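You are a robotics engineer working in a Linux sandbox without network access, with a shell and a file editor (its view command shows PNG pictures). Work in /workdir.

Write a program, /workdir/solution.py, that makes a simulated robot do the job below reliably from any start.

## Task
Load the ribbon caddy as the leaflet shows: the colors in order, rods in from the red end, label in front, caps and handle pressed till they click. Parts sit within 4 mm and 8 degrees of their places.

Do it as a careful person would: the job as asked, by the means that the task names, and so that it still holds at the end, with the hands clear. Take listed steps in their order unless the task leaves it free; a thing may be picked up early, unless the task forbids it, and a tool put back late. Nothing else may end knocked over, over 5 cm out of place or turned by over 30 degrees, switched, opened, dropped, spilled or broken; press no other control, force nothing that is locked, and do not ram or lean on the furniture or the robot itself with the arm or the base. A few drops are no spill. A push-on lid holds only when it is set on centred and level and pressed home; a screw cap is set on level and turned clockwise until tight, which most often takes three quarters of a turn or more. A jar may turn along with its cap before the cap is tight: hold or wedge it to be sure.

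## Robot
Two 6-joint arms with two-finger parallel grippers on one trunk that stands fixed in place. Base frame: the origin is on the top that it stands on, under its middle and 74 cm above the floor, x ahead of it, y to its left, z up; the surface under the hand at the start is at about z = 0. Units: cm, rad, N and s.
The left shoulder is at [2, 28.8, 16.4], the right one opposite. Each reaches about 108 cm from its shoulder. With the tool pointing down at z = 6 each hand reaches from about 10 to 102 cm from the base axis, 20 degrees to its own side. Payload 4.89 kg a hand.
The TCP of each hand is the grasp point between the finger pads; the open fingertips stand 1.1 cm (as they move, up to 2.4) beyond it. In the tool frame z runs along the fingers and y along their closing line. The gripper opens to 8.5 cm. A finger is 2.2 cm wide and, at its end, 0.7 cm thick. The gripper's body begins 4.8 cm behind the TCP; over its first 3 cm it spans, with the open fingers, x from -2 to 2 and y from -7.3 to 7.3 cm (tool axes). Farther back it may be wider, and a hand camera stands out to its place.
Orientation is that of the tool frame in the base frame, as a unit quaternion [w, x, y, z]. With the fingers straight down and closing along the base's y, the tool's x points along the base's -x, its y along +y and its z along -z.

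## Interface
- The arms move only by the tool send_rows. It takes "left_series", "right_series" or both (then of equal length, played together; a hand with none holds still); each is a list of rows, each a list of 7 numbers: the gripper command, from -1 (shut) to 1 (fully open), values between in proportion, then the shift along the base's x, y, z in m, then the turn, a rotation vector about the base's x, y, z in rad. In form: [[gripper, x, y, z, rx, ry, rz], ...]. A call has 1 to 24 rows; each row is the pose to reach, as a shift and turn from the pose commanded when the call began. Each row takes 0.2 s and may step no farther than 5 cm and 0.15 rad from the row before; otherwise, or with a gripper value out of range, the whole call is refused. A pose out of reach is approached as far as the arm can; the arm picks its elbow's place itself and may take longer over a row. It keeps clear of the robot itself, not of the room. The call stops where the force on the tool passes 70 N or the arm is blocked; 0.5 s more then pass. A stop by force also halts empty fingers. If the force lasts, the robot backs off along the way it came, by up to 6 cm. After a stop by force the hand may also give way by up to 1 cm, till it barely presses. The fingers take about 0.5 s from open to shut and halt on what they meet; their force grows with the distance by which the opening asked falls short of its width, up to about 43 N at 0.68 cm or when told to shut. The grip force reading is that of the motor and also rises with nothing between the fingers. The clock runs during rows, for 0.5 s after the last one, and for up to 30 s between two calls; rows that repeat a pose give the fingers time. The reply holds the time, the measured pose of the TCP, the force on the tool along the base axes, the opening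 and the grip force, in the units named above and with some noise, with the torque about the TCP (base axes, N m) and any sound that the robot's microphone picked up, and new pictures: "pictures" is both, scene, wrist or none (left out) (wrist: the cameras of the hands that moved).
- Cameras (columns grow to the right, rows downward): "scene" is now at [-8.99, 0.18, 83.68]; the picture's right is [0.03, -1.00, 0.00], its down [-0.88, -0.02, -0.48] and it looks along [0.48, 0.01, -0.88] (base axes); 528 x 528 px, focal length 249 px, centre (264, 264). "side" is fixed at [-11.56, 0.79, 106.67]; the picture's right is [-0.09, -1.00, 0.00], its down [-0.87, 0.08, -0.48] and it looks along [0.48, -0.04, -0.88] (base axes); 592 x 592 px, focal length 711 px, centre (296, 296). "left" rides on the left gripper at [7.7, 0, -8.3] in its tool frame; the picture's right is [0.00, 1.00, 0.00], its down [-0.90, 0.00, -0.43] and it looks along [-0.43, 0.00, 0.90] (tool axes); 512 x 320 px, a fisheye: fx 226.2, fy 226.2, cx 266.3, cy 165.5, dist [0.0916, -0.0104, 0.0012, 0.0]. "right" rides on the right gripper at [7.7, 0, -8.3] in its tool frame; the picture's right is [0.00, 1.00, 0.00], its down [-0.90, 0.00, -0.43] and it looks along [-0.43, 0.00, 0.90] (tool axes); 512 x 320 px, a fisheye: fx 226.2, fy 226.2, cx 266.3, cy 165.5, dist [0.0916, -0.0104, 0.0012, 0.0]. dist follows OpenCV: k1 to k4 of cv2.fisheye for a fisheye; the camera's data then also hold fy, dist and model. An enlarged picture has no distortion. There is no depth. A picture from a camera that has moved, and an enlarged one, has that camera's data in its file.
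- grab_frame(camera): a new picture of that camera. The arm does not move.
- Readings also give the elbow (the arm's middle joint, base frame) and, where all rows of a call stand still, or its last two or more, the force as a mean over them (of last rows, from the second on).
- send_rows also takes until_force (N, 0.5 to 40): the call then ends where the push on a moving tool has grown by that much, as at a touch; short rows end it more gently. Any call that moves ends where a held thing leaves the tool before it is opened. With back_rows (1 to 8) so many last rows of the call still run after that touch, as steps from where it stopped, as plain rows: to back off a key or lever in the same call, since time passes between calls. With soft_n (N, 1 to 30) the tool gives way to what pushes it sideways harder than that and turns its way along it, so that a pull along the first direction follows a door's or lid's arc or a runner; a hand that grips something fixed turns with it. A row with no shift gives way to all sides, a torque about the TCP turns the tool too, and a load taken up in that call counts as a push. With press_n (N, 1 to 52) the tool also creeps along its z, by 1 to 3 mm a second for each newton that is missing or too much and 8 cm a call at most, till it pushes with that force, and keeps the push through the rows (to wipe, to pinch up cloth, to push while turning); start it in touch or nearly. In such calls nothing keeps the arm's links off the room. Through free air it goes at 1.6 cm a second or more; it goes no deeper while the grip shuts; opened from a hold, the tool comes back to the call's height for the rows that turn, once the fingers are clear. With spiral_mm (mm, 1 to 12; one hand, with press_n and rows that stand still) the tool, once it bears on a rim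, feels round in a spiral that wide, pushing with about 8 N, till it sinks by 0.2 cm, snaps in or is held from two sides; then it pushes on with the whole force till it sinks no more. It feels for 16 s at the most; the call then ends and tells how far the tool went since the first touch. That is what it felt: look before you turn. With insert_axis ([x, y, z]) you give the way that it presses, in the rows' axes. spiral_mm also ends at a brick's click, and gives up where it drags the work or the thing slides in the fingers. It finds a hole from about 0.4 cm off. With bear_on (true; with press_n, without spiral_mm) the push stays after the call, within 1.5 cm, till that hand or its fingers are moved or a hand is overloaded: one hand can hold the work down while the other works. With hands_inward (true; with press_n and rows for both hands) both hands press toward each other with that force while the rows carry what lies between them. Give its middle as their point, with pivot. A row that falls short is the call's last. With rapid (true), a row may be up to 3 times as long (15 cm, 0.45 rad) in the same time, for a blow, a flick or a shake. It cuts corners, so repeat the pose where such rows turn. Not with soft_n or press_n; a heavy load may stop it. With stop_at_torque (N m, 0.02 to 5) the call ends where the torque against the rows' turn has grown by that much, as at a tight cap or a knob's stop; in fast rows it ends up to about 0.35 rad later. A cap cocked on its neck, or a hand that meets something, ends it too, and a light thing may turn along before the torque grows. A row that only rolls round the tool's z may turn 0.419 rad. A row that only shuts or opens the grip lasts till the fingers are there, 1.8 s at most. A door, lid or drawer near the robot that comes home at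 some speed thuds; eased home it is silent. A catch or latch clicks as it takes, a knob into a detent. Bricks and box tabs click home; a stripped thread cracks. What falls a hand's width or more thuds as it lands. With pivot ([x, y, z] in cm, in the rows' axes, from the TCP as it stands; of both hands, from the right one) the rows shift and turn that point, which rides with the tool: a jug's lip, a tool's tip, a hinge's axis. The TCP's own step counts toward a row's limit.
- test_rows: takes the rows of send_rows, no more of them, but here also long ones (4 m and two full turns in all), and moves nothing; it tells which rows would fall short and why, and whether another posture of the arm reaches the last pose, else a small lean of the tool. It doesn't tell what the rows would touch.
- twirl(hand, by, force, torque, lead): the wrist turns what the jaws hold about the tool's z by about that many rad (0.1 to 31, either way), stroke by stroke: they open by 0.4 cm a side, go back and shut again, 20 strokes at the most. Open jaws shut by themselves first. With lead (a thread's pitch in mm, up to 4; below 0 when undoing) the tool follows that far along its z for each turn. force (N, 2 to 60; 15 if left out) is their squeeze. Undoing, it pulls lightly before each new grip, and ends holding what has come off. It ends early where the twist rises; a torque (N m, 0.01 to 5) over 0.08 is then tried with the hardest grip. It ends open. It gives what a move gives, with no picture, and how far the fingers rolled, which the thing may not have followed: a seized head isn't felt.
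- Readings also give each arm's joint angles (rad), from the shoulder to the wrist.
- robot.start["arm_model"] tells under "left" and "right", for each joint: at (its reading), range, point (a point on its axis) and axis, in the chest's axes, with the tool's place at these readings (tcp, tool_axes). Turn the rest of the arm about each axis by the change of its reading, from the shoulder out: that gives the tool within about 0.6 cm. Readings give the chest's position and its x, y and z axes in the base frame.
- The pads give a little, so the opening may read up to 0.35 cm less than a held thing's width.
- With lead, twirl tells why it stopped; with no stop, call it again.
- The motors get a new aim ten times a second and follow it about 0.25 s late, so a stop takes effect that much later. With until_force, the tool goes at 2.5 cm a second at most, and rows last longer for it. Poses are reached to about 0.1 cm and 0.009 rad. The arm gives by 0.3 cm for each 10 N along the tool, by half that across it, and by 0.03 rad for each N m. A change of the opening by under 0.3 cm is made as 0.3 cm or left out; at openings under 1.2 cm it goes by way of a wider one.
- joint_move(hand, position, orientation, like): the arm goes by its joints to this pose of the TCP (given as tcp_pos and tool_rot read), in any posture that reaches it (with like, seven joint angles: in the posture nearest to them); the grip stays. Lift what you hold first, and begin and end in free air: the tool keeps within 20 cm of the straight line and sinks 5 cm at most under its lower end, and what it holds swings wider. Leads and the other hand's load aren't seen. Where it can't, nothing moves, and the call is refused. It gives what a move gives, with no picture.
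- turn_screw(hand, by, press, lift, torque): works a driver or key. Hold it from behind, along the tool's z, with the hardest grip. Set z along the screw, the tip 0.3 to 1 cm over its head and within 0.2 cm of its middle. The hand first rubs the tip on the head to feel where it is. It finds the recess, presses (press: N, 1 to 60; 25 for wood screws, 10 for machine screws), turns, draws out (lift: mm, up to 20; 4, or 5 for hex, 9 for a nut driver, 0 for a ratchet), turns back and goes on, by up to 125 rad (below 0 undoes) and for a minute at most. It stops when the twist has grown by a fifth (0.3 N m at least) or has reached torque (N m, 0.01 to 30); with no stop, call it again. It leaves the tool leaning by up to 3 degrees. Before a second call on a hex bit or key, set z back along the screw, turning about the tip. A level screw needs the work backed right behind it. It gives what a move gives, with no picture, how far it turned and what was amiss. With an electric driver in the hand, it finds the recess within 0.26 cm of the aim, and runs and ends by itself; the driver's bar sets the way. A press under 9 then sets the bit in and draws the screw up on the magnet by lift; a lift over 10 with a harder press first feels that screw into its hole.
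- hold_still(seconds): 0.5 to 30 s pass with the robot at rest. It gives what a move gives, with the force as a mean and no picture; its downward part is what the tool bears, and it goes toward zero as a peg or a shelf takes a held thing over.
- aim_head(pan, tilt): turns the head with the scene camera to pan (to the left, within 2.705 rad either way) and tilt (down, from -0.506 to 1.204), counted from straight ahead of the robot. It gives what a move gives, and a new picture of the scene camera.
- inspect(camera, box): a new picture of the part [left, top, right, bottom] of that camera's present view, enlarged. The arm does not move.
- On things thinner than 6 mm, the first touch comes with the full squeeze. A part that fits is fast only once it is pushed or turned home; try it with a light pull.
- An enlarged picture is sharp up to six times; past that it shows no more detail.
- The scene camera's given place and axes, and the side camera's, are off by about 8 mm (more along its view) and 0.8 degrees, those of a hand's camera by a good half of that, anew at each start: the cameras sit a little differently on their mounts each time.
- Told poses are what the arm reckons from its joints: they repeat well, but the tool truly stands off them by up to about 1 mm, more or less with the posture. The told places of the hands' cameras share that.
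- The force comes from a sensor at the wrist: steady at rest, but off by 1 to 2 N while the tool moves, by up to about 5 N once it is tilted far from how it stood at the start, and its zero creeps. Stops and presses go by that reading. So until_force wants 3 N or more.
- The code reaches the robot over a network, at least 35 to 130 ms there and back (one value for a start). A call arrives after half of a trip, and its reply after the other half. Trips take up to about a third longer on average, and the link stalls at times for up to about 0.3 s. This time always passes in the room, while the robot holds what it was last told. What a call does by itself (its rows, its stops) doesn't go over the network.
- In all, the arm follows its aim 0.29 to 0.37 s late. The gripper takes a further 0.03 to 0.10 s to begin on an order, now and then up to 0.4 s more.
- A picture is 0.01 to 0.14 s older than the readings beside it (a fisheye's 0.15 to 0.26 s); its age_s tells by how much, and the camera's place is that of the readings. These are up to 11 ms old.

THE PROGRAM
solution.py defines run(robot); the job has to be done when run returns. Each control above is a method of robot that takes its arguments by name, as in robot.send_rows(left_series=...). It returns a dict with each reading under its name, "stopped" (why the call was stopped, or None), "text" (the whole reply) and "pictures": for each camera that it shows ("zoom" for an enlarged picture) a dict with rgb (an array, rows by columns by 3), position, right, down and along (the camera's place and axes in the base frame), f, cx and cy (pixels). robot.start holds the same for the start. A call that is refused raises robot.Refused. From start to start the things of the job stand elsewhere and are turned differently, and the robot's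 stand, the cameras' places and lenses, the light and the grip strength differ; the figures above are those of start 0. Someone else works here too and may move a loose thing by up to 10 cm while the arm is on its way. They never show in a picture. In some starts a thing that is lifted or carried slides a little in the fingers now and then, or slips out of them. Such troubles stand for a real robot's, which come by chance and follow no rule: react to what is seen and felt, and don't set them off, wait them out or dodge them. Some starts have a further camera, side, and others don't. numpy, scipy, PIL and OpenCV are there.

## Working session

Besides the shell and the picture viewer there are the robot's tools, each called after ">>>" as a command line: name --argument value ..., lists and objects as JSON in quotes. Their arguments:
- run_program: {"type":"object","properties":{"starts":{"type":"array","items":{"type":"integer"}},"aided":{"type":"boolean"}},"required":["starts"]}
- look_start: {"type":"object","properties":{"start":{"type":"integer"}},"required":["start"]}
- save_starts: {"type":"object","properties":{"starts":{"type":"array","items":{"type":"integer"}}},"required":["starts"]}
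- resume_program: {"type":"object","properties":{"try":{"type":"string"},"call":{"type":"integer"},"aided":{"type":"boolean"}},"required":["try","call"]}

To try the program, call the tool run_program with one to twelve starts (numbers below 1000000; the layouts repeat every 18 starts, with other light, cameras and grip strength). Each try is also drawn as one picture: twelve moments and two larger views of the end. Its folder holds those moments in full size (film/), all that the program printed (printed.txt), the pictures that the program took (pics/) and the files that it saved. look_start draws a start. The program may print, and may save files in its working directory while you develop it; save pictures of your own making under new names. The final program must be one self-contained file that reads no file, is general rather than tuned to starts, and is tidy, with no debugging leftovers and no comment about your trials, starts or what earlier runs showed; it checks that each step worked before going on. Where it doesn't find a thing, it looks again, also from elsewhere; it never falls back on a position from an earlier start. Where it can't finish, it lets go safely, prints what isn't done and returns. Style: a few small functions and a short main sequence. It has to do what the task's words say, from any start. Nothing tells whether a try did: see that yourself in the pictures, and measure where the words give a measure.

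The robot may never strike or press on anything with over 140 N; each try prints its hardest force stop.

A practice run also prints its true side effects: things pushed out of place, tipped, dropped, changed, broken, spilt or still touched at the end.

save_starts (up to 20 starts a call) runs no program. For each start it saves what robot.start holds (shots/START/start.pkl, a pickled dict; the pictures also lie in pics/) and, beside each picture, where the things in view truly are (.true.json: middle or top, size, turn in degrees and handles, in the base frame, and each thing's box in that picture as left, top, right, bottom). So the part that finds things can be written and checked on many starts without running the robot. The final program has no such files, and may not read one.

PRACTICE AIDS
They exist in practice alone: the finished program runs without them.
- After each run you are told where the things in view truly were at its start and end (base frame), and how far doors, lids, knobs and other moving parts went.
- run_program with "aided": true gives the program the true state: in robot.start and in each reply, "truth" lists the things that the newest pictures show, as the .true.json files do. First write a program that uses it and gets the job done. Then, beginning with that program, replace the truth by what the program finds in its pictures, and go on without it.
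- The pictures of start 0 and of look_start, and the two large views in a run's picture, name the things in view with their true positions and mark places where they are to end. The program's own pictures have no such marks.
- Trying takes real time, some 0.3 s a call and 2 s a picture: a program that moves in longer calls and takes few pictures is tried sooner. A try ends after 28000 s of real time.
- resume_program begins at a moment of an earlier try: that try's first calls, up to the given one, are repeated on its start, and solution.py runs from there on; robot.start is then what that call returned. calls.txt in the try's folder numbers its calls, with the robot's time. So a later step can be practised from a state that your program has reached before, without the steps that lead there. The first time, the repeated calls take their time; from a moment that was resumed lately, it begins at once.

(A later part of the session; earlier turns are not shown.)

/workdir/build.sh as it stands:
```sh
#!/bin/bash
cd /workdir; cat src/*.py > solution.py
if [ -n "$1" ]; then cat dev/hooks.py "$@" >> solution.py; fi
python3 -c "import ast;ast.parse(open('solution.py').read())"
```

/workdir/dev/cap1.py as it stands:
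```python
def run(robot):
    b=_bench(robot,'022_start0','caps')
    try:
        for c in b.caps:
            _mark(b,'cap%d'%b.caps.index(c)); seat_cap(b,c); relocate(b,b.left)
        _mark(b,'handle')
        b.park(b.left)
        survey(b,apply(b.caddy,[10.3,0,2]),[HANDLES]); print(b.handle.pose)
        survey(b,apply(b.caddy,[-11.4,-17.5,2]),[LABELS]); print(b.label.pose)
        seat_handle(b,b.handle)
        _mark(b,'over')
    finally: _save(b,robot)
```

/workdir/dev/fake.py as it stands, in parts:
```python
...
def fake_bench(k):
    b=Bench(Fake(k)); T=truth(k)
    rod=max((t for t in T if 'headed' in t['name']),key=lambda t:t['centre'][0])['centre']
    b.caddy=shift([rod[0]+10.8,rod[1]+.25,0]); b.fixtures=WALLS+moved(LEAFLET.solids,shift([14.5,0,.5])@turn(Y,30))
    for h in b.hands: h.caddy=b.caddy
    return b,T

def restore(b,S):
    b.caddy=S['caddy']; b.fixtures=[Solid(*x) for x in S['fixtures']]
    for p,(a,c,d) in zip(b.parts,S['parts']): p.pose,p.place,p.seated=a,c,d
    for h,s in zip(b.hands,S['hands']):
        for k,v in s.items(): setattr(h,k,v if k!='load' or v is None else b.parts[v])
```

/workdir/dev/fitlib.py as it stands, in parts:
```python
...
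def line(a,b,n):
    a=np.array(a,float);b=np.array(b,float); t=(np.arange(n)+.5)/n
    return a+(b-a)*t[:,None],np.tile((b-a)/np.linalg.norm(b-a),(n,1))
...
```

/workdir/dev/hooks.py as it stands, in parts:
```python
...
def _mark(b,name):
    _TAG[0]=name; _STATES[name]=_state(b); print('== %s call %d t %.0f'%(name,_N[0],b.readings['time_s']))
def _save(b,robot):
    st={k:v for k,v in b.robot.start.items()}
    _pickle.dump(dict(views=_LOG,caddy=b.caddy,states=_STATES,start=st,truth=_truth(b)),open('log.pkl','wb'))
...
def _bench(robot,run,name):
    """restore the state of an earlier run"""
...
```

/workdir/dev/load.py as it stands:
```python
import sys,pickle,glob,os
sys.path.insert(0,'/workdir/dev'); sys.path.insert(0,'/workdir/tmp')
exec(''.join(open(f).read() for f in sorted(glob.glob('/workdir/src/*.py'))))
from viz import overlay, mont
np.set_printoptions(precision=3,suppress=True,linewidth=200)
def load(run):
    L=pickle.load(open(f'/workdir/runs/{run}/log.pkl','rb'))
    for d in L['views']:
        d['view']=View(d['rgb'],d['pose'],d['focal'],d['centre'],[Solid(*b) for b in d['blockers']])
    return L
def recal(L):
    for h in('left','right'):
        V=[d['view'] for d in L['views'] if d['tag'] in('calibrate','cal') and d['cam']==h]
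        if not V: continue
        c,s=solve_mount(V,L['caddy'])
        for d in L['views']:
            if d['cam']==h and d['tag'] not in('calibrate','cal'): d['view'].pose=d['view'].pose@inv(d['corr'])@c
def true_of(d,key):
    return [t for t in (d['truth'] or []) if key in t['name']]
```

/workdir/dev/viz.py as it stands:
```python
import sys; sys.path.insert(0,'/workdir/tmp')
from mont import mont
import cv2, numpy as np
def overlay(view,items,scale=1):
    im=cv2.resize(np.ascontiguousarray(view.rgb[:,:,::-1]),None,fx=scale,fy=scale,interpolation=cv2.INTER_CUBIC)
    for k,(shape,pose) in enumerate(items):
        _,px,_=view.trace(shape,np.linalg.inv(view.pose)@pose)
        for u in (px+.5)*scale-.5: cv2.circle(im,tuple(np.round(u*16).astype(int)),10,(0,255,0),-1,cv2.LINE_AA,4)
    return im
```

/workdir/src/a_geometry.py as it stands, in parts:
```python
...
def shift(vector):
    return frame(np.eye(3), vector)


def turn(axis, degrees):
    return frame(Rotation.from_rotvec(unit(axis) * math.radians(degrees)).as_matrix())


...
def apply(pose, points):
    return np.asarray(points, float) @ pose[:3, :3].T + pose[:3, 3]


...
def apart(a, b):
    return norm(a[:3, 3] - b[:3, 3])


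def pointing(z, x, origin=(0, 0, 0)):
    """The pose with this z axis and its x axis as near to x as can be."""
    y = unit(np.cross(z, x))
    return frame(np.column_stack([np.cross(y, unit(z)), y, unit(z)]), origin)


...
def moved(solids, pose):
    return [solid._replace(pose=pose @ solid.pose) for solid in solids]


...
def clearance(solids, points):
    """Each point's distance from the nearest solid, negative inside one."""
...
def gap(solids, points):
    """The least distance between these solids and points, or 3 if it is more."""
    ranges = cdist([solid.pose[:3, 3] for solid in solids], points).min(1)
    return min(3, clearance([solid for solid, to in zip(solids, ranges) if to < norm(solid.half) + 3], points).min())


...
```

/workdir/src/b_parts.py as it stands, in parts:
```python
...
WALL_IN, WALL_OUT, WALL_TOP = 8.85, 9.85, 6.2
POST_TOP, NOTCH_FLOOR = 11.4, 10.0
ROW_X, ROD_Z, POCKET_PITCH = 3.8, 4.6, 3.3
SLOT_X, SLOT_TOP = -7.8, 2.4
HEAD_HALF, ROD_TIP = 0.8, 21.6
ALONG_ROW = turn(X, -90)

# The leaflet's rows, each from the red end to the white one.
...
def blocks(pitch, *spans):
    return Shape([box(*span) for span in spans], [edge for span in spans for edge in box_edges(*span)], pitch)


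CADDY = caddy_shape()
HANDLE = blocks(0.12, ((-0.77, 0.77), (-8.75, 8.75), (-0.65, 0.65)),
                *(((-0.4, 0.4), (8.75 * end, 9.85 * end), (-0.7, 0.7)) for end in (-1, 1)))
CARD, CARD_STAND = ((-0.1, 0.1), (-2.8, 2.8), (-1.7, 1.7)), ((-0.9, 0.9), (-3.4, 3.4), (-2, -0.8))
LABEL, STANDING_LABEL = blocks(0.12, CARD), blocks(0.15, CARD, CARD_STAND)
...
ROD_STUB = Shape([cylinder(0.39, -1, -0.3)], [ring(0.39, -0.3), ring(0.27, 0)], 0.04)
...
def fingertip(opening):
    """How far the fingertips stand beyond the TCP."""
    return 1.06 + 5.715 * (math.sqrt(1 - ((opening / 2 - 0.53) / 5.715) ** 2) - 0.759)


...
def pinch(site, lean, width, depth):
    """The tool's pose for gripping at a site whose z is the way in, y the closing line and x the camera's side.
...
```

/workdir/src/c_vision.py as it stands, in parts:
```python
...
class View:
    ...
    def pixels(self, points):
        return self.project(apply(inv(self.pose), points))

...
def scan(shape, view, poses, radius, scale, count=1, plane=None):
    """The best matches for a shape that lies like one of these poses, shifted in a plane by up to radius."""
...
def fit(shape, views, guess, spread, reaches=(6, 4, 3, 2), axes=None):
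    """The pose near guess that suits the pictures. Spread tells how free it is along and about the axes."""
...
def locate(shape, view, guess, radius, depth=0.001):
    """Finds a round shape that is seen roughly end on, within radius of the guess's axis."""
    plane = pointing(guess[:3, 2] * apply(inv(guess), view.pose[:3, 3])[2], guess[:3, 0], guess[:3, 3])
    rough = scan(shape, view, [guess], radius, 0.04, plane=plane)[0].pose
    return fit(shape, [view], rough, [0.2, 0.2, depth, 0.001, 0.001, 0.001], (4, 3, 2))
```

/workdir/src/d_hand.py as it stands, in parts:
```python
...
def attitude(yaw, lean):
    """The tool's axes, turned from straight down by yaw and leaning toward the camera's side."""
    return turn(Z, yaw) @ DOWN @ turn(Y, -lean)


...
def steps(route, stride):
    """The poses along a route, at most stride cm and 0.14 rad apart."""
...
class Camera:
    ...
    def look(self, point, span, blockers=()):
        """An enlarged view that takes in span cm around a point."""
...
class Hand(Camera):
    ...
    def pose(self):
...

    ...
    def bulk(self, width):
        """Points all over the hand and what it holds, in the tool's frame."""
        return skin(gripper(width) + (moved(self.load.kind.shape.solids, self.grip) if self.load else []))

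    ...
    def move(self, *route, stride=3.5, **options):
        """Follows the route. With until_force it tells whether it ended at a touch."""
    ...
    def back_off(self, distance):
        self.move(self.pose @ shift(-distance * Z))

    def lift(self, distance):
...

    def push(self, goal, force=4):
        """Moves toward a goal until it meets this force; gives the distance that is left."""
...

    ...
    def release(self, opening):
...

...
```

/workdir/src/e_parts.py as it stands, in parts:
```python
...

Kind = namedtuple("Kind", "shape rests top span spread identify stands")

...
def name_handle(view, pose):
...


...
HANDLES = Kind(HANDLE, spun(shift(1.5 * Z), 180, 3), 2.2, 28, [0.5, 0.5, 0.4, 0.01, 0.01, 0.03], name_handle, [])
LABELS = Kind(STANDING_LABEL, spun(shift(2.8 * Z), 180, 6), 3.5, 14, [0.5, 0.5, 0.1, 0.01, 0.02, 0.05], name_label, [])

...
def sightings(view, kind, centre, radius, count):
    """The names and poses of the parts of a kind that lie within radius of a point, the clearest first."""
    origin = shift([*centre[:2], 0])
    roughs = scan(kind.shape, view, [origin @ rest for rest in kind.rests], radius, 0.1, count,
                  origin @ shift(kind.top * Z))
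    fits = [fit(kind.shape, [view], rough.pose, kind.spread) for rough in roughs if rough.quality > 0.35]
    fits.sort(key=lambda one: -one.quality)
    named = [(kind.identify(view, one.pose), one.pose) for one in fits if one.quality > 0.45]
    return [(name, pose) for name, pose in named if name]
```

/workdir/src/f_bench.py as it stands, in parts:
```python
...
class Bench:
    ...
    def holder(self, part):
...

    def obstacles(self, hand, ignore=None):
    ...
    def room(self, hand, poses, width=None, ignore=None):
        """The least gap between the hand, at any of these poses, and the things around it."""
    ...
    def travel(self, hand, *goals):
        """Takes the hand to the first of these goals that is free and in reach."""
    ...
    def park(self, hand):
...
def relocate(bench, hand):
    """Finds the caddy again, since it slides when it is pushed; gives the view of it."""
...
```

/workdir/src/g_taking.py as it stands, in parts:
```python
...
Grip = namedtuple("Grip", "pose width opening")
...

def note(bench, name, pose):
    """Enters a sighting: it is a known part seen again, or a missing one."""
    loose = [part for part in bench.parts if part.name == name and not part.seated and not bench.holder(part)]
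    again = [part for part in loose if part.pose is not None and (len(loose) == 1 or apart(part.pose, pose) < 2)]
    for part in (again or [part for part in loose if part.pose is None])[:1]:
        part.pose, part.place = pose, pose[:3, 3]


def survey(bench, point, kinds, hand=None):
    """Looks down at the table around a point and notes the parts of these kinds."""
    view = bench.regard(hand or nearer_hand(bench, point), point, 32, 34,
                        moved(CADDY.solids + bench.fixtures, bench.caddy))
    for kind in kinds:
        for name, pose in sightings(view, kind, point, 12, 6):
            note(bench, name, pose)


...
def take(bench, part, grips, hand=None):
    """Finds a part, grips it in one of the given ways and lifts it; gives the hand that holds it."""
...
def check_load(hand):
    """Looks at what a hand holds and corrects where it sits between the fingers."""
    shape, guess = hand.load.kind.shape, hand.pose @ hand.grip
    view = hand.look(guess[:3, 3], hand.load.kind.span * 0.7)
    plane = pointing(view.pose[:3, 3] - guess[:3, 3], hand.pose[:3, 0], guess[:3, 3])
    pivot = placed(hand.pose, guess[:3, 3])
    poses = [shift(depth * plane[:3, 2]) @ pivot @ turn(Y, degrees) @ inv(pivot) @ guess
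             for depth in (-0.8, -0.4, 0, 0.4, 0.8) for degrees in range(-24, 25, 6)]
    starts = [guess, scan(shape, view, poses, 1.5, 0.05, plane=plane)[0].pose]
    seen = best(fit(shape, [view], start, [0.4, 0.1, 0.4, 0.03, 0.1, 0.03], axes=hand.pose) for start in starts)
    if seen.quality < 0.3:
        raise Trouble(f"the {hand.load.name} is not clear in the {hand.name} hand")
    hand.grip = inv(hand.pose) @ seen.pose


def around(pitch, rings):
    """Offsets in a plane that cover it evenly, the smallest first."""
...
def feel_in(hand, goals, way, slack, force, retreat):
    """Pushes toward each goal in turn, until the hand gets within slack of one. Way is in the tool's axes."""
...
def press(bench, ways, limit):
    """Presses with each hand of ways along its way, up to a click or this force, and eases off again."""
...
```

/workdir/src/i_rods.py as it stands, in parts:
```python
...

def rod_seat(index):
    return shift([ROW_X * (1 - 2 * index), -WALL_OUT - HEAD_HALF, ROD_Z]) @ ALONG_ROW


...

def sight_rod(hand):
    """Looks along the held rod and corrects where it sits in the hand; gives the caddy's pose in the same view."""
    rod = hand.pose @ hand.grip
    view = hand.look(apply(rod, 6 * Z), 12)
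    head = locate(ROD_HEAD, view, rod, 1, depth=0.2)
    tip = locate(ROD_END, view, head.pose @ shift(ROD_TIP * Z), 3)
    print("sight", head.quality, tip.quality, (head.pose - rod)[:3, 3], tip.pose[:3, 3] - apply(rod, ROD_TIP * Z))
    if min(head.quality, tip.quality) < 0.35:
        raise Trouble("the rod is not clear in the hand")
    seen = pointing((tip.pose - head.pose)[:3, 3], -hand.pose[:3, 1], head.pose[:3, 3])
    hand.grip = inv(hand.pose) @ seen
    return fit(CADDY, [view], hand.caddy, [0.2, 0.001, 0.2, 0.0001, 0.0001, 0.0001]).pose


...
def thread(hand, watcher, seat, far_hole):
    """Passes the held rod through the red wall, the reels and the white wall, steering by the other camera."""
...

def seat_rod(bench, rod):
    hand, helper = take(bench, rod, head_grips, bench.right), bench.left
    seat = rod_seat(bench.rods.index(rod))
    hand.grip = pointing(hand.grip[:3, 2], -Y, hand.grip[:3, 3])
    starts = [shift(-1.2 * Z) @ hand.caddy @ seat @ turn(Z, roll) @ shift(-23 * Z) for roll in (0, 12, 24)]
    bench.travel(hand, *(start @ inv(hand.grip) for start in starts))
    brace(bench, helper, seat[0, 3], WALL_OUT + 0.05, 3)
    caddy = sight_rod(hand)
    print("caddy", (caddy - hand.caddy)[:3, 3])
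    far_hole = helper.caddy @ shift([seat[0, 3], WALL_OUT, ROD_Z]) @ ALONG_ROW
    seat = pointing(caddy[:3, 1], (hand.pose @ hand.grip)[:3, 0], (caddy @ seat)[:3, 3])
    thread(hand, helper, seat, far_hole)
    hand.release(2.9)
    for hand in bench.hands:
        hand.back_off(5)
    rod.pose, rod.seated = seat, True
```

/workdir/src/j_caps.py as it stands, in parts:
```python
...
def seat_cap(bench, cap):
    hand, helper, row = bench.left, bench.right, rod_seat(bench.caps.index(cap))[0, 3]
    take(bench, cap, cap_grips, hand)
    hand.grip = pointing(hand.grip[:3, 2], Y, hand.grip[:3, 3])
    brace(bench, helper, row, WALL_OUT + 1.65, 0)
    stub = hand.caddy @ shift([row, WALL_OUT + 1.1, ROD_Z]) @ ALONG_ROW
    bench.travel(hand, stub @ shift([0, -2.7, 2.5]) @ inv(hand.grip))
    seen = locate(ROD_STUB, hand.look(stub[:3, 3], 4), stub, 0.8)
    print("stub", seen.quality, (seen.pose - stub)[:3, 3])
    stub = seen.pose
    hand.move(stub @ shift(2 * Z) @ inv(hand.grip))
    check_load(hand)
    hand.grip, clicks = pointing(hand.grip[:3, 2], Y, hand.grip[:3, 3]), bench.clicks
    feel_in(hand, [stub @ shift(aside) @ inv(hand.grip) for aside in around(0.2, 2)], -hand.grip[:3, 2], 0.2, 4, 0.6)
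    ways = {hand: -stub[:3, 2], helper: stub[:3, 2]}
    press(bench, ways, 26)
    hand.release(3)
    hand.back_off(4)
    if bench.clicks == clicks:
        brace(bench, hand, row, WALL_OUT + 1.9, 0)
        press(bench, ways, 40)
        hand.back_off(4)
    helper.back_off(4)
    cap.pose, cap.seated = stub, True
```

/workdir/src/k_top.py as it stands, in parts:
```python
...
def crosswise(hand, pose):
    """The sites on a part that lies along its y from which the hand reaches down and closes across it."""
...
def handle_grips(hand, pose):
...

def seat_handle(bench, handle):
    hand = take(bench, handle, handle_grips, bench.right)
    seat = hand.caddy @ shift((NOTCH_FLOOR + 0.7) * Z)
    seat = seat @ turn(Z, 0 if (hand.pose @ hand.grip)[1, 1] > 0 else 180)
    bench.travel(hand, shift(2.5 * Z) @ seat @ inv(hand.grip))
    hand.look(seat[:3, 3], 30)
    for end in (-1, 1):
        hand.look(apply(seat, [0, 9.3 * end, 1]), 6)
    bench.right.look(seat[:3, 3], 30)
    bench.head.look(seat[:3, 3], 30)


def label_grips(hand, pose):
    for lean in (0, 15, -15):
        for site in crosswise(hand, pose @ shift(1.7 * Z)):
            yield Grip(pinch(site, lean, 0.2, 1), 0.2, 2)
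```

View /workdir/tmp/a.png

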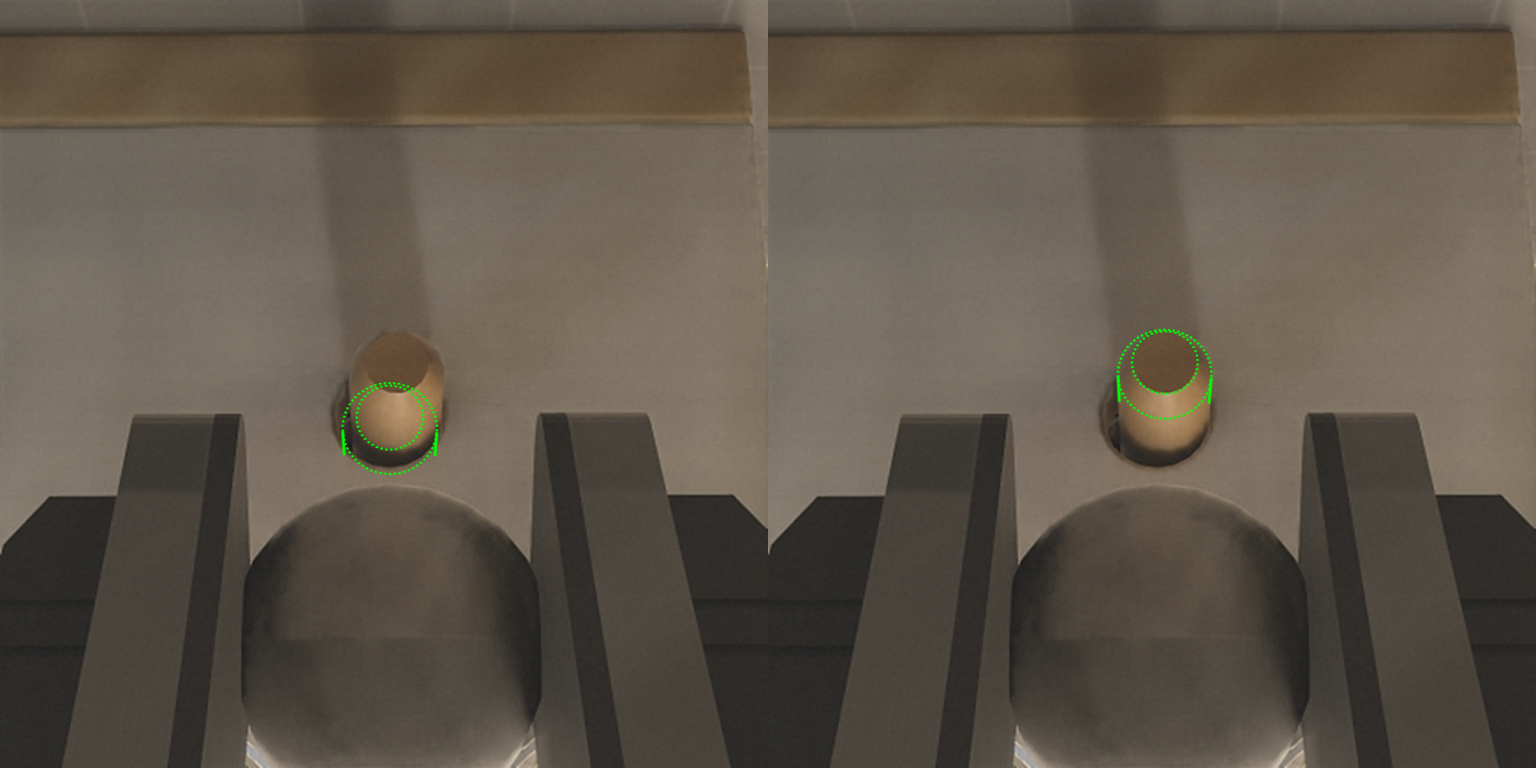

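```bash
cd /workdir && python3 - <<'EOF'
p='src/i_rods.py'; s=open(p).read()
a=s.index('def rod_seat'); b=s.index('def sight_rod')
s=s[:a]+'''def on_row(caddy, row, y):
    """Poses on a row's axis with their z along it, rolled more and more away from the robot."""
    origin = caddy @ shift([ROW_X * (1 - 2 * row), y, ROD_Z])
    return [origin @ ALONG_ROW @ turn(Z, roll) for roll in (0, 12, 24)]


def brace(bench, hand, row, y, opening):
    """Sets the fingers' ends against one end of the caddy, to take a push that comes from the other end."""
    touch = inv(ALONG_ROW) @ attitude(-90 * hand.side, 45) @ shift([1.1, 0, -fingertip(opening)])
    hand.width = opening
    start = bench.travel(hand, *(spot @ touch for spot in on_row(hand.caddy, row, (y + 2.5) * hand.side)))
    hand.push(shift(-2.5 * hand.side * hand.caddy[:3, 1]) @ start, 3)


'''+s[b:]
a=s.index('def seat_rod')
s=s[:a]+'''def seat_rod(bench, rod):
    hand, helper, row = take(bench, rod, head_grips, bench.right), bench.left, bench.rods.index(rod)
    hand.grip = pointing(hand.grip[:3, 2], -Y, hand.grip[:3, 3])
    starts = on_row(shift(-1.2 * Z) @ hand.caddy, row, ROD_HOME - 23)
    bench.travel(hand, *(start @ inv(hand.grip) for start in starts))
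    brace(bench, helper, row, WALL_OUT + 0.05, 3)
    caddy = sight_rod(hand)
    print("caddy", (caddy - hand.caddy)[:3, 3])
    seat = pointing(caddy[:3, 1], (hand.pose @ hand.grip)[:3, 0], on_row(caddy, row, ROD_HOME)[0][:3, 3])
    thread(hand, helper, seat, on_row(helper.caddy, row, WALL_OUT)[0])
    hand.release(2.9)
    for hand in bench.hands:
        hand.back_off(5)
    rod.pose, rod.seated = seat, True


'''
open(p,'w').write(s)
p='src/b_parts.py'; s=open(p).read()
s=s.replace("HEAD_HALF, ROD_TIP = 0.8, 21.6\n","HEAD_HALF, ROD_TIP = 0.8, 21.6\nROD_HOME = -WALL_OUT - HEAD_HALF\n")
open(p,'w').write(s)
p='src/j_caps.py'; s=open(p).read()
s=s.replace("rod_seat(bench.caps.index(cap))[0, 3]","bench.caps.index(cap)")
a=s.index("    stub = hand.caddy"); b=s.index("    hand.move(stub @")
s=s[:a]+'''    stubs = on_row(shift(-0.07 * Z) @ hand.caddy, row, ROD_HOME + ROD_TIP)
    aloft = shift([0, -2.7, 2.5]) @ inv(hand.grip)
    stub = bench.travel(hand, *(stub @ aloft for stub in stubs)) @ inv(aloft)
    seen = locate(ROD_STUB, hand.look(stub[:3, 3], 4), stub, 0.25)
    print("stub", seen.quality, (seen.pose - stub)[:3, 3])
    stub = seen.pose
'''+s[b:]
open(p,'w').write(s)
EOF
./build.sh dev/cap1.py
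```

```text
(no output)
```

>>> resume_program --try "022_start0" --call 447 --aided true

```text
start 0: the program crashed; ended at 667 s after 76 calls; force stops 0; side effects: none; picture: runs/025_start0/film.png
truly, at the start (base frame, cm): purple satin reel middle [28.0, -19.7, 1.7], turned -90.0 degrees; blue satin reel middle [29.0, 15.3, 1.7], turned 73.0 degrees; green satin reel middle [30.9, -34.4, 1.7], turned 121.0 degrees; yellow satin reel middle [37.0, 13.8, 1.7], turned -90.0 degrees; black satin reel middle [39.3, -22.6, 1.7], turned 45.0 degrees; white satin reel middle [14.7, 28.5, 1.7], turned 116.0 degrees; pink satin reel middle [40.7, -31.3, 1.7], turned -138.0 degrees; red satin reel middle [36.6, 30.7, 1.4], turned -134.0 degrees; orange satin reel middle [25.4, -26.2, 1.7], turned -87.0 degrees; brown satin reel middle [43.3, 22.6, 1.4], turned -171.0 degrees; red headed rod middle [18.6, -2.9, 2.4], turned -180.0 degrees; red headed rod middle [15.0, -2.9, 2.4], turned -180.0 degrees; caddy label middle [18.0, -20.2, 2.8], turned -90.0 degrees; white rod cap middle [18.0, 12.3, 1.6], turned -90.0 degrees; white rod cap middle [17.0, 17.0, 1.6], turned 149.0 degrees; caddy handle middle [39.7, -2.7, 1.5], turned -90.0 degrees
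truly, at the end (base frame, cm): purple satin reel middle [33.3, 3.9, 4.6], turned 0.0 degrees; blue satin reel middle [33.3, 0.6, 4.6], turned 0.0 degrees; green satin reel middle [33.4, -2.7, 4.6], turned -180.0 degrees; yellow satin reel middle [33.4, -6.0, 4.6], turned -180.0 degrees; black satin reel middle [33.4, -9.3, 4.6], turned 0.0 degrees; white satin reel middle [25.7, 3.9, 4.6], turned 0.0 degrees; pink satin reel middle [25.7, 0.5, 4.6], turned -180.0 degrees; red satin reel middle [25.8, -2.7, 4.6], turned -180.0 degrees; orange satin reel middle [25.8, -6.0, 4.6], turned 0.0 degrees; brown satin reel middle [25.8, -9.3, 4.6], turned -180.0 degrees; red headed rod middle [33.4, -2.9, 4.5], turned -180.0 degrees; red headed rod middle [25.8, -3.0, 4.5], turned -180.0 degrees; caddy label middle [18.0, -20.2, 2.8], turned -90.0 degrees; white rod cap middle [33.4, 8.1, 4.5], turned -180.0 degrees; white rod cap middle [25.7, 8.0, 4.5], turned 0.0 degrees; caddy handle middle [39.7, -2.7, 1.5], turned -90.0 degrees
5  0.3  2.9]
  [459] push right left 0.05 F [-4.9  0.7 -1.1]
stub 0.3714204138940962 [0.06 0.   0.05]
  load left moved [ 0.03 -0.05 -0.07] [ 0.37 -0.9   0.29] at [-0.65 -0.05  2.12]
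  [466] push left left -0.04 F [-1.1  0.6  4.4]
press 3.699829182385155 [array([33.41,  9.82,  5.72]), array([ 33.27, -16.74,   5.73])]
press 7.14964195497166 [array([33.42,  9.81,  5.72]), array([ 33.29, -16.72,   5.75])]
press 11.099320881816627 [array([33.42,  9.81,  5.71]), array([ 33.29, -16.7 ,   5.76])]
press 14.79955335143865 [array([33.42,  9.8 ,  5.71]), array([ 33.3 , -16.68,   5.77])]
  [472] sound [('heard', 'snap')]
press 19.09905859166669 [array([33.41,  9.7 ,  5.71]), array([ 33.31, -16.61,   5.75])]
relocate 0.8161481343957112 [0.01 0.01 0.  ] [0. 0. 0.]
== cap1 call 479 t 614
  [485] push left left 0.06 F [-3.6  0.7  0.6]
  [491] push right left 0.06 F [-4.8  1.5 -1.7]
stub 0.40977672519775343 [-0.01  0.    0.02]
  load left moved [ 0.02 -0.05 -0.05] [-0.33 -0.71 -0.6 ] at [-0.66 -0.05  2.14]
  [503] push left left 0.02 F [-1.7  0.9  3.2]
press 4.1494844917389315 [array([25.98,  9.85,  5.65]), array([ 25.9 , -16.75,   5.64])]
press 8.198944549892378 [array([25.96,  9.82,  5.65]), array([ 25.92, -16.71,   5.66])]
press 12.148558787005305 [array([25.97,  9.81,  5.64]), array([ 25.92, -16.7 ,   5.68])]
  [508] sound [('heard', 'snap')]
press 15.097546829980283 [array([25.98,  9.75,  5.66]), array([ 25.92, -16.67,   5.68])]
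relocate 0.8284964085981502 [ 0.01 -0.    0.  ] [0. 0. 0.]
== handle call 515 t 655
[[ 1.   -0.    0.   39.96]
 [ 0.    1.   -0.01 -5.41]
 [-0.    0.01  1.    0.08]
 [ 0.    0.    0.    1.  ]]
[[  1.    -0.    -0.    17.96]
 [  0.     1.    -0.   -20.23]
 [  0.     0.     1.     2.86]
 [  0.     0.     0.     1.  ]]
Traceback (most recent call last):
  File "solution.py", line 1355, in run
    seat_handle(b,b.handle)
    ~~~~~~~~~~~^^^^^^^^^^^^
  File "solution.py", line 1237, in seat_handle
    hand = take(bench, handle, handle_grips, bench.right)
  File "solution.py", line 955, in take
    approach(bench, taker, part, grips)
    ~~~~~~~~^^^^^^^^^^^^^^^^^^^^^^^^^^^
  File "solution.py", line 944, in approach
    raise NoWay(f"there is no free way to grip the {part.name}")
<run_path>.NoWay: there is no free way to grip the handle
```

```bash
cd /workdir && cat > tmp/t.py <<'EOF'
exec(open('/workdir/dev/load.py').read())
L=load('025_start0'); d=L['views'][-2]; v=d['view']
origin=shift([*d['point'][:2],0]); k=HANDLES
R=scan(k.shape,v,[origin@r for r in k.rests],12,.1,6,origin@shift(k.top*Z))
F=[fit(k.shape,[v],r.pose,k.spread) for r in R]
for r,f in zip(R,F): print(round(r.quality,2),r.pose[:3,3],round(f.quality,2),f.pose[:3,3],name_handle(v,f.pose))
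T=shift([39.7,-2.7,1.5]); f=fit(k.shape,[v],T,k.spread); print(f.quality,f.pose[:3,3])
cv2.imwrite('tmp/a.png',np.hstack([overlay(v,[(HANDLE,F[0].pose)],1.5),overlay(v,[(HANDLE,T)],1.5)]))
EOF
python3 tmp/t.py
```

```text
0.72 [39.674 -2.728  1.5  ] 0.7 [39.788 -2.792  0.891] handle
0.61 [39.674 -1.128  1.5  ] 0.57 [39.821 -0.811  0.74 ] handle
0.6 [39.674 -4.328  1.5  ] 0.6 [39.918 -4.283  0.296] handle
0.54 [39.674  0.472  1.5  ] 0.56 [39.915 -0.131  0.324] handle
0.53 [39.674 -5.928  1.5  ] 0.54 [39.962 -5.411  0.075] handle
0.53 [44.274 -8.928  1.5  ] 0.59 [44.503 -8.873  1.336] False
0.695255330395669 [39.788 -2.791  0.89 ]
```

View /workdir/tmp/a.png

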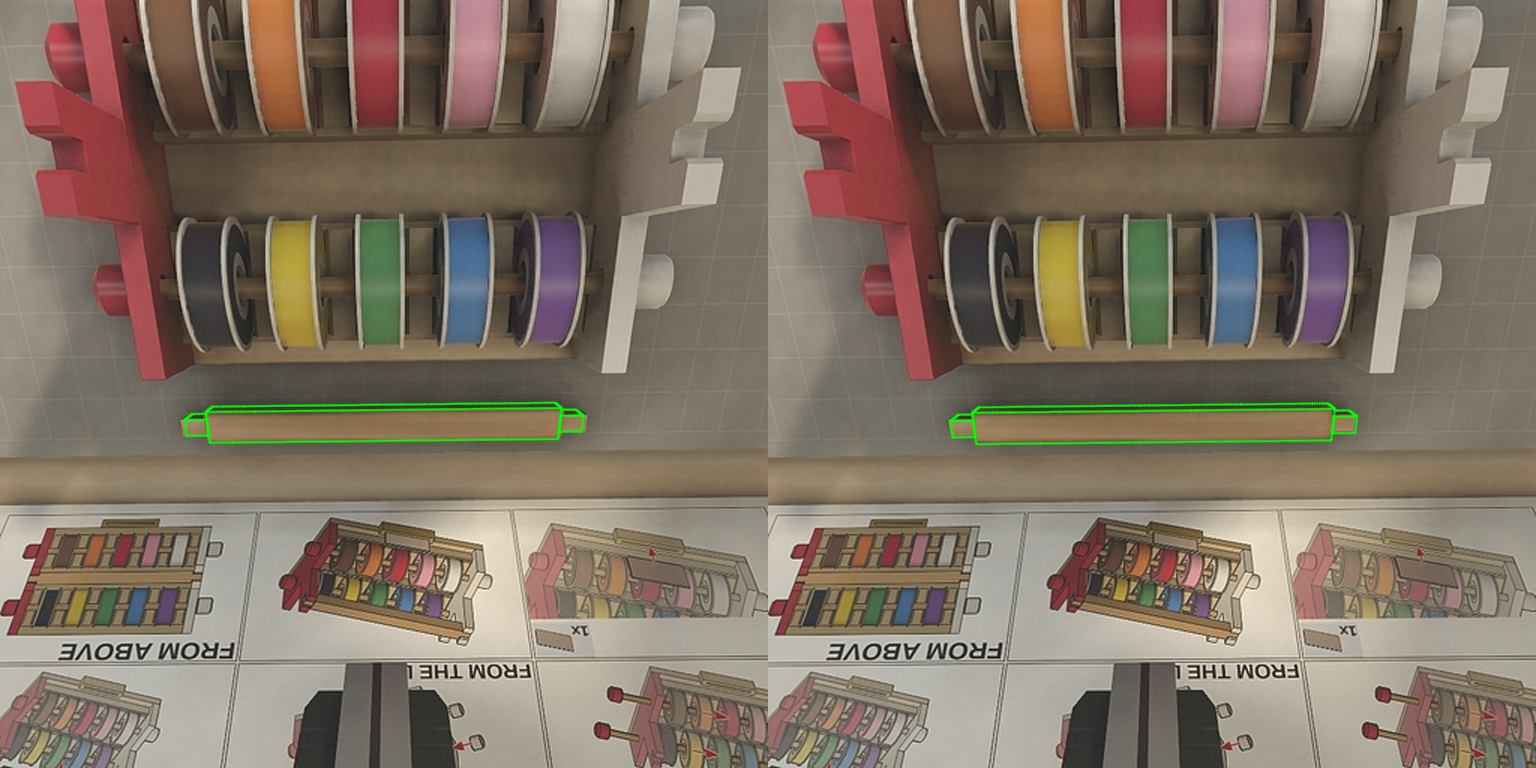

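```bash
cd /workdir && cat > tmp/t.py <<'EOF'
exec(open('/workdir/dev/load.py').read())
L=load('025_start0'); d=L['views'][-2]; v=d['view']
pl=shift([39.7,-2.7,2.2])
st=np.stack(np.meshgrid(np.arange(-11,11,.015),np.arange(-2,2,.015)),-1)
px=v.pixels(apply(pl,np.stack([st[...,1],st[...,0],0*st[...,0]],-1))).astype(np.float32)
im=cv2.remap(v.rgb[:,:,::-1].copy(),px[...,0],px[...,1],cv2.INTER_CUBIC)
for y in (-9.85,-8.75,8.75,9.85): cv2.line(im,(int((y+11)/.015),0),(int((y+11)/.015),60),(0,255,0),1)
for x in (-.8,-.4,.4,.8): cv2.line(im,(0,int((x+2)/.015)),(50,int((x+2)/.015)),(0,255,0),1); cv2.line(im,(700,int((x+2)/.015)),(750,int((x+2)/.015)),(0,255,0),1)
cv2.imwrite('tmp/a.png',im)
for bl in (8.55,8.65,8.75):
  for tl in (9.65,9.75,9.85):
    H=blocks(0.12, ((-0.77, 0.77), (-bl, bl), (-0.65, 0.65)),*(((-0.4, 0.4), (bl * end, tl * end), (-0.7, 0.7)) for end in (-1, 1)))
    f=fit(H,[v],shift([39.7,-2.7,1.5]),HANDLES.spread); print(bl,tl,round(f.quality,3),f.pose[:3,3])
print(v.pose[:3,3])
EOF
python3 tmp/t.py
```

```text
8.55 9.65 0.649 [39.645 -2.787  1.566]
8.55 9.75 0.657 [39.63  -2.779  1.635]
8.55 9.85 0.667 [39.653 -2.792  1.521]
8.65 9.65 0.669 [39.717 -2.79   1.223]
8.65 9.75 0.677 [39.717 -2.789  1.226]
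8.65 9.85 0.68 [39.705 -2.784  1.281]
8.75 9.65 0.696 [39.79  -2.793  0.881]
8.75 9.75 0.696 [39.788 -2.792  0.888]
8.75 9.85 0.695 [39.788 -2.791  0.89 ]
[32.506 -2.498 32.657]
```

View /workdir/tmp/a.png

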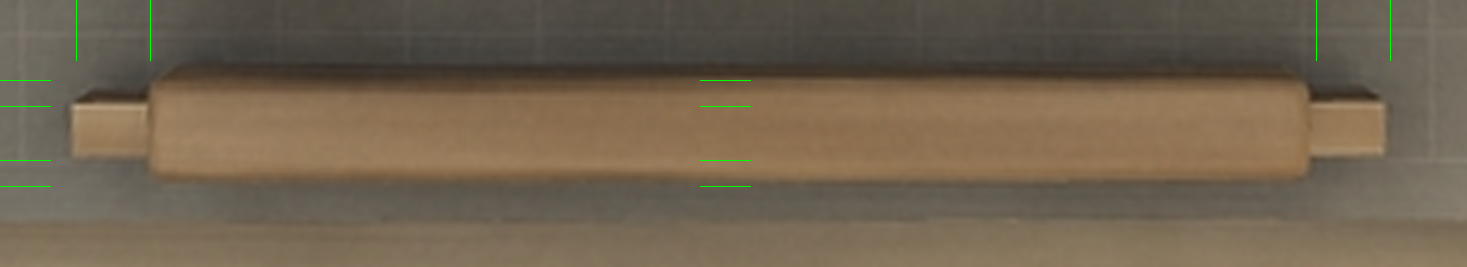

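```bash
cd /workdir && python3 - <<'EOF'
p='src/b_parts.py'; s=open(p).read()
a=s.index('HANDLE = blocks'); b=s.index('CARD, CARD_STAND')
s=s[:a]+'''HANDLE = blocks(0.12, ((-0.75, 0.75), (-8.64, 8.64), (-0.6, 0.6)),
                *(((-0.4, 0.4), (8.64 * end, 9.85 * end), (-0.7, 0.7)) for end in (-1, 1)))
'''+s[b:]
open(p,'w').write(s)
p='src/e_parts.py'; s=open(p).read()
a=s.index('    fits.sort(')
s=s[:a]+'''    seen = []
    for pose, quality in sorted(fits, key=lambda one: -one.quality):
        middle = apply(pose, [kind.shape.middle])
        if quality > 0.45 and all(gap(moved(kind.shape.solids, other), middle) > 0.6 for _, other in seen):
            name = kind.identify(view, pose)
            seen += [(name, pose)] if name else []
    return seen


'''
open(p,'w').write(s)
p='src/g_taking.py'; s=open(p).read()
a=s.index('def note('); b=s.index('def survey')
s=s[:a]+'''def note(bench, seen):
    """Enters one view's sightings: each is a known part seen again, a missing one or one that was moved."""
    loose = [part for part in bench.parts if not part.seated and not bench.holder(part)]
    for name, pose in seen:
        alike = [part for part in loose if part.name == name]
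        if alike:
            part = min(alike, key=lambda part: 2 if part.pose is None else apart(part.pose, pose))
            part.pose, part.place = pose, apply(pose, part.kind.shape.middle)
            loose.remove(part)


'''+s[b:]
s=s.replace('''        for name, pose in sightings(view, kind, point, 12, 6):
            note(bench, name, pose)
''','''        note(bench, sightings(view, kind, point, 12, 6))
''')
s=s.replace("shape, guess = hand.load.kind.shape, hand.pose @ hand.grip","shape, guess = hand.load.kind.bare, hand.pose @ hand.grip")
open(p,'w').write(s)
p='src/d_hand.py'; s=open(p).read()
s=s.replace("moved(self.load.kind.shape.solids, self.grip)","moved(self.load.kind.bare.solids, self.grip)")
open(p,'w').write(s)
p='src/e_parts.py'; s=open(p).read()
s=s.replace('"shape rests top span spread identify stands"','"shape bare rests top span spread identify stands"')
for k in ('REEL','CAP','ROD','HANDLE'): s=s.replace('Kind(%s, '%k,'Kind(%s, %s, '%(k,k))
s=s.replace('Kind(STANDING_LABEL, ','Kind(STANDING_LABEL, LABEL, ')
open(p,'w').write(s)
p='src/k_top.py'; s=open(p).read()
a=s.index('def seat_handle'); b=s.index('def label_grips')
s=s[:a]+'''def lower_in(bench, hand, spot, height, pitch):
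    """Brings the held part over a spot of the caddy and lets it down into its opening; gives its seat."""
    seat = hand.caddy @ shift(spot) @ turn(Z, 0 if (hand.pose @ hand.grip)[1, 1] > 0 else 180)
    bench.travel(hand, shift((height + 2) * Z) @ seat @ inv(hand.grip))
    check_load(hand)
    hand.move(shift(height * Z) @ seat @ inv(hand.grip))
    hand.look(seat[:3, 3], 10)
    feel_in(hand, [seat @ shift(aside) @ inv(hand.grip) for aside in around(pitch, 2)], -hand.grip[:3, 2], 0.25, 4, 0.5)
    return seat


def seat_handle(bench, handle):
    hand, clicks = take(bench, handle, handle_grips, bench.right), bench.clicks
    seat = lower_in(bench, hand, [0, 0, NOTCH_FLOOR + 0.7], 2, 0.2)
    press(bench, {hand: -Z}, 35)
    hand.release(3)
    hand.lift(5)
    handle.pose, handle.seated = seat, True


'''+s[b:].rstrip()+'''


def seat_label(bench, label):
    hand = take(bench, label, label_grips, bench.right)
    seat = lower_in(bench, hand, [SLOT_X, 0, 2.8], 2, 0.15)
    hand.release(1.3)
    hand.lift(5)
    hand.look(seat[:3, 3], 10)
    label.pose, label.seated = seat, True


'''
open(p,'w').write(s)
EOF
cat > dev/top1.py <<'EOF'
def run(robot):
    b=_bench(robot,'025_start0','handle')
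    try:
        b.park(b.left)
        survey(b,apply(b.caddy,[10.3,0,2]),[HANDLES]); print(b.handle.pose[:3,3])
        survey(b,apply(b.caddy,[-11.4,-17.5,2]),[LABELS]); print(b.label.pose[:3,3])
        seat_handle(b,b.handle)
        _mark(b,'label')
        relocate(b,b.right)
        seat_label(b,b.label)
        _mark(b,'end')
        b.park(b.right)
    finally: _save(b,robot)
EOF
./build.sh dev/top1.py
```

```text
(no output)
```

>>> resume_program --try "025_start0" --call 515 --aided true

```text
start 0: the program crashed; ended at 667 s after 8 calls; force stops 0; side effects: none; picture: runs/026_start0/film.png
truly, at the start (base frame, cm): purple satin reel middle [28.0, -19.7, 1.7], turned -90.0 degrees; blue satin reel middle [29.0, 15.3, 1.7], turned 73.0 degrees; green satin reel middle [30.9, -34.4, 1.7], turned 121.0 degrees; yellow satin reel middle [37.0, 13.8, 1.7], turned -90.0 degrees; black satin reel middle [39.3, -22.6, 1.7], turned 45.0 degrees; white satin reel middle [14.7, 28.5, 1.7], turned 116.0 degrees; pink satin reel middle [40.7, -31.3, 1.7], turned -138.0 degrees; red satin reel middle [36.6, 30.7, 1.4], turned -134.0 degrees; orange satin reel middle [25.4, -26.2, 1.7], turned -87.0 degrees; brown satin reel middle [43.3, 22.6, 1.4], turned -171.0 degrees; red headed rod middle [18.6, -2.9, 2.4], turned -180.0 degrees; red headed rod middle [15.0, -2.9, 2.4], turned -180.0 degrees; caddy label middle [18.0, -20.2, 2.8], turned -90.0 degrees; white rod cap middle [18.0, 12.3, 1.6], turned -90.0 degrees; white rod cap middle [17.0, 17.0, 1.6], turned 149.0 degrees; caddy handle middle [39.7, -2.7, 1.5], turned -90.0 degrees
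truly, at the end (base frame, cm): purple satin reel middle [33.3, 3.9, 4.6], turned 0.0 degrees; blue satin reel middle [33.3, 0.6, 4.6], turned 0.0 degrees; green satin reel middle [33.4, -2.7, 4.6], turned -180.0 degrees; yellow satin reel middle [33.4, -6.0, 4.6], turned -180.0 degrees; black satin reel middle [33.4, -9.3, 4.6], turned 0.0 degrees; white satin reel middle [25.7, 3.9, 4.6], turned 0.0 degrees; pink satin reel middle [25.7, 0.5, 4.6], turned -180.0 degrees; red satin reel middle [25.8, -2.7, 4.6], turned -180.0 degrees; orange satin reel middle [25.8, -6.0, 4.6], turned 0.0 degrees; brown satin reel middle [25.8, -9.3, 4.6], turned -180.0 degrees; red headed rod middle [33.4, -2.9, 4.5], turned -180.0 degrees; red headed rod middle [25.8, -3.0, 4.5], turned -180.0 degrees; caddy label middle [18.0, -20.2, 2.8], turned -90.0 degrees; white rod cap middle [33.4, 8.1, 4.5], turned -180.0 degrees; white rod cap middle [25.7, 8.0, 4.5], turned 0.0 degrees; caddy handle middle [39.7, -2.7, 1.5], turned -90.0 degrees
[39.67 -2.8   1.36]
[ 17.94 -20.28   2.84]
Traceback (most recent call last):
  File "solution.py", line 1375, in run
    seat_handle(b,b.handle)
    ~~~~~~~~~~~^^^^^^^^^^^^
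  File "solution.py", line 1254, in seat_handle
    hand, clicks = take(bench, handle, handle_grips, bench.right), bench.clicks
                   ~~~~^^^^^^^^^^^^^^^^^^^^^^^^^^^^^^^^^^^^^^^^^^
  File "solution.py", line 961, in take
    approach(bench, taker, part, grips)
    ~~~~~~~~^^^^^^^^^^^^^^^^^^^^^^^^^^^
  File "solution.py", line 950, in approach
    raise NoWay(f"there is no free way to grip the {part.name}")
<run_path>.NoWay: there is no free way to grip the handle
```

```bash
cd /workdir && cat src/k_top.py && cat > tmp/t.py <<'EOF'
exec(open('/workdir/dev/load.py').read()); exec(open('/workdir/dev/fake.py').read())
L=load('025_start0'); b,T=fake_bench(0); restore(b,L['states']['handle'])
b.handle.pose=shift([39.67,-2.8,1.4]); h=b.right
for g in handle_grips(h,b.handle.pose):
    P=steps([g.pose@shift(-7*Z),g.pose],2)
    print(round(b.room(h,P,g.opening,b.handle),2),g.pose[:3,3],g.pose[:3,0])
    pts=apply(g.pose,h.bulk(g.opening)); S=b.obstacles(h,b.handle)
    d=[clearance([s],pts).min() for s in S]; k=np.argmin(d); print('   ',d[k],S[k].pose[:3,3],S[k].half,h.bulk(g.opening)[clearance([S[k]],pts).argmin()])
print(b.fixtures[-1])
EOF
python3 tmp/t.py
```

```text
# ---------------------------------------------------------------- handle and label

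def crosswise(hand, pose):
    """The sites on a part that lies along its y from which the hand reaches down and closes across it."""
    ends = sorted((pose[:3, 1], -pose[:3, 1]), key=lambda end: -end[1] * hand.side)
    return [pointing(-Z, end, pose[:3, 3]) for end in ends]


def handle_grips(hand, pose):
    for lean in (0, 15, -15):
        for site in crosswise(hand, pose):
            yield Grip(pinch(site, lean, 1.6, 0.45), 1.6, 3)


def lower_in(bench, hand, spot, height, pitch):
    """Brings the held part over a spot of the caddy and lets it down into its opening; gives its seat."""
    seat = hand.caddy @ shift(spot) @ turn(Z, 0 if (hand.pose @ hand.grip)[1, 1] > 0 else 180)
    bench.travel(hand, shift((height + 2) * Z) @ seat @ inv(hand.grip))
    check_load(hand)
    hand.move(shift(height * Z) @ seat @ inv(hand.grip))
    hand.look(seat[:3, 3], 10)
    feel_in(hand, [seat @ shift(aside) @ inv(hand.grip) for aside in around(pitch, 2)], -hand.grip[:3, 2], 0.25, 4, 0.5)
    return seat


def seat_handle(bench, handle):
    hand, clicks = take(bench, handle, handle_grips, bench.right), bench.clicks
    seat = lower_in(bench, hand, [0, 0, NOTCH_FLOOR + 0.7], 2, 0.2)
    press(bench, {hand: -Z}, 35)
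    hand.release(3)
    hand.lift(5)
    handle.pose, handle.seated = seat, True


def label_grips(hand, pose):
    for lean in (0, 15, -15):
        for site in crosswise(hand, pose @ shift(1.7 * Z)):
            yield Grip(pinch(site, lean, 0.2, 1), 0.2, 2)


def seat_label(bench, label):
    hand = take(bench, label, label_grips, bench.right)
    seat = lower_in(bench, hand, [SLOT_X, 0, 2.8], 2, 0.15)
    hand.release(1.3)
    hand.lift(5)
    hand.look(seat[:3, 3], 10)
    label.pose, label.seated = seat, True


-0.37 [39.67  -2.8    3.381] [ 0. -1.  0.]
    -0.37211968876754375 [33.307 -2.742  4.553] [2.3  2.3  0.72] [-0.35   4.7   -2.146]
-0.37 [39.67  -2.8    3.381] [0. 1. 0.]
    -0.37211968876754375 [33.307 -2.742  4.553] [2.3  2.3  0.72] [ 0.35  -4.7   -2.146]
-0.19 [39.67  -3.045  3.583] [ 0.    -0.966 -0.259]
    -0.1945031119416104 [33.307 -2.742  4.553] [2.3  2.3  0.72] [-0.35   4.7   -2.146]
-0.25 [39.67  -2.555  3.583] [ 0.     0.966 -0.259]
    -0.2523453956659605 [33.307 -2.742  4.553] [2.3  2.3  0.72] [-0.35  -4.7   -2.146]
-0.25 [39.67  -2.555  3.583] [ 0.    -0.966  0.259]
    -0.2523453956659605 [33.307 -2.742  4.553] [2.3  2.3  0.72] [ 0.35   4.7   -2.146]
-0.19 [39.67  -3.045  3.583] [0.    0.966 0.259]
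    -0.19450311194161085 [33.307 -2.742  4.553] [2.3  2.3  0.72] [ 0.35  -4.7   -2.146]
Solid(pose=array([[ 0.864, -0.   ,  0.504, 27.331],
       [ 0.   ,  1.   ,  0.   ,  0.023],
       [-0.504, -0.   ,  0.864, 10.467],
       [ 0.   ,  0.   ,  0.   ,  1.   ]]), half=array([ 5.95, 21.  , 15.  ]), round=False)
```

```bash
cd /workdir && python3 - <<'EOF'
p='src/k_top.py'; s=open(p).read()
s=s.replace('''    for lean in (0, 15, -15):
        for site in crosswise(hand, pose):
            yield Grip(pinch(site, lean, 1.6, 0.45), 1.6, 3)
''','''    for roll in (0, 7, -7, 14, -14):
        for site in crosswise(hand, pose):
            yield Grip(pinch(site @ turn(X, roll), 0, 1.6, 0.45 - abs(roll) / 60), 1.6, 2.8)
''')
s=s.replace('''    seat = hand.caddy @ shift(spot) @ turn''','''    hand.grip = pointing(hand.grip[:3, 2] * (1, 0, 1), hand.grip[:3, 0] * Y, hand.grip[:3, 3])
    seat = hand.caddy @ shift(spot) @ turn''')
open(p,'w').write(s)
EOF
python3 tmp/t.py | grep -v '^  ' | head -10; ./build.sh dev/top1.py
```

```text
-0.29 [39.67  -2.8    3.381] [ 0. -1.  0.]
-0.29 [39.67  -2.8    3.381] [0. 1. 0.]
-0.43 [39.414 -2.8    3.482] [ 0. -1.  0.]
0.33 [39.926 -2.8    3.482] [0. 1. 0.]
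0.33 [39.926 -2.8    3.482] [ 0. -1.  0.]
-0.43 [39.414 -2.8    3.482] [0. 1. 0.]
-0.43 [39.134 -2.8    3.548] [ 0. -1.  0.]
0.26 [40.206 -2.8    3.548] [0. 1. 0.]
0.26 [40.206 -2.8    3.548] [ 0. -1.  0.]
-0.43 [39.134 -2.8    3.548] [0. 1. 0.]
```

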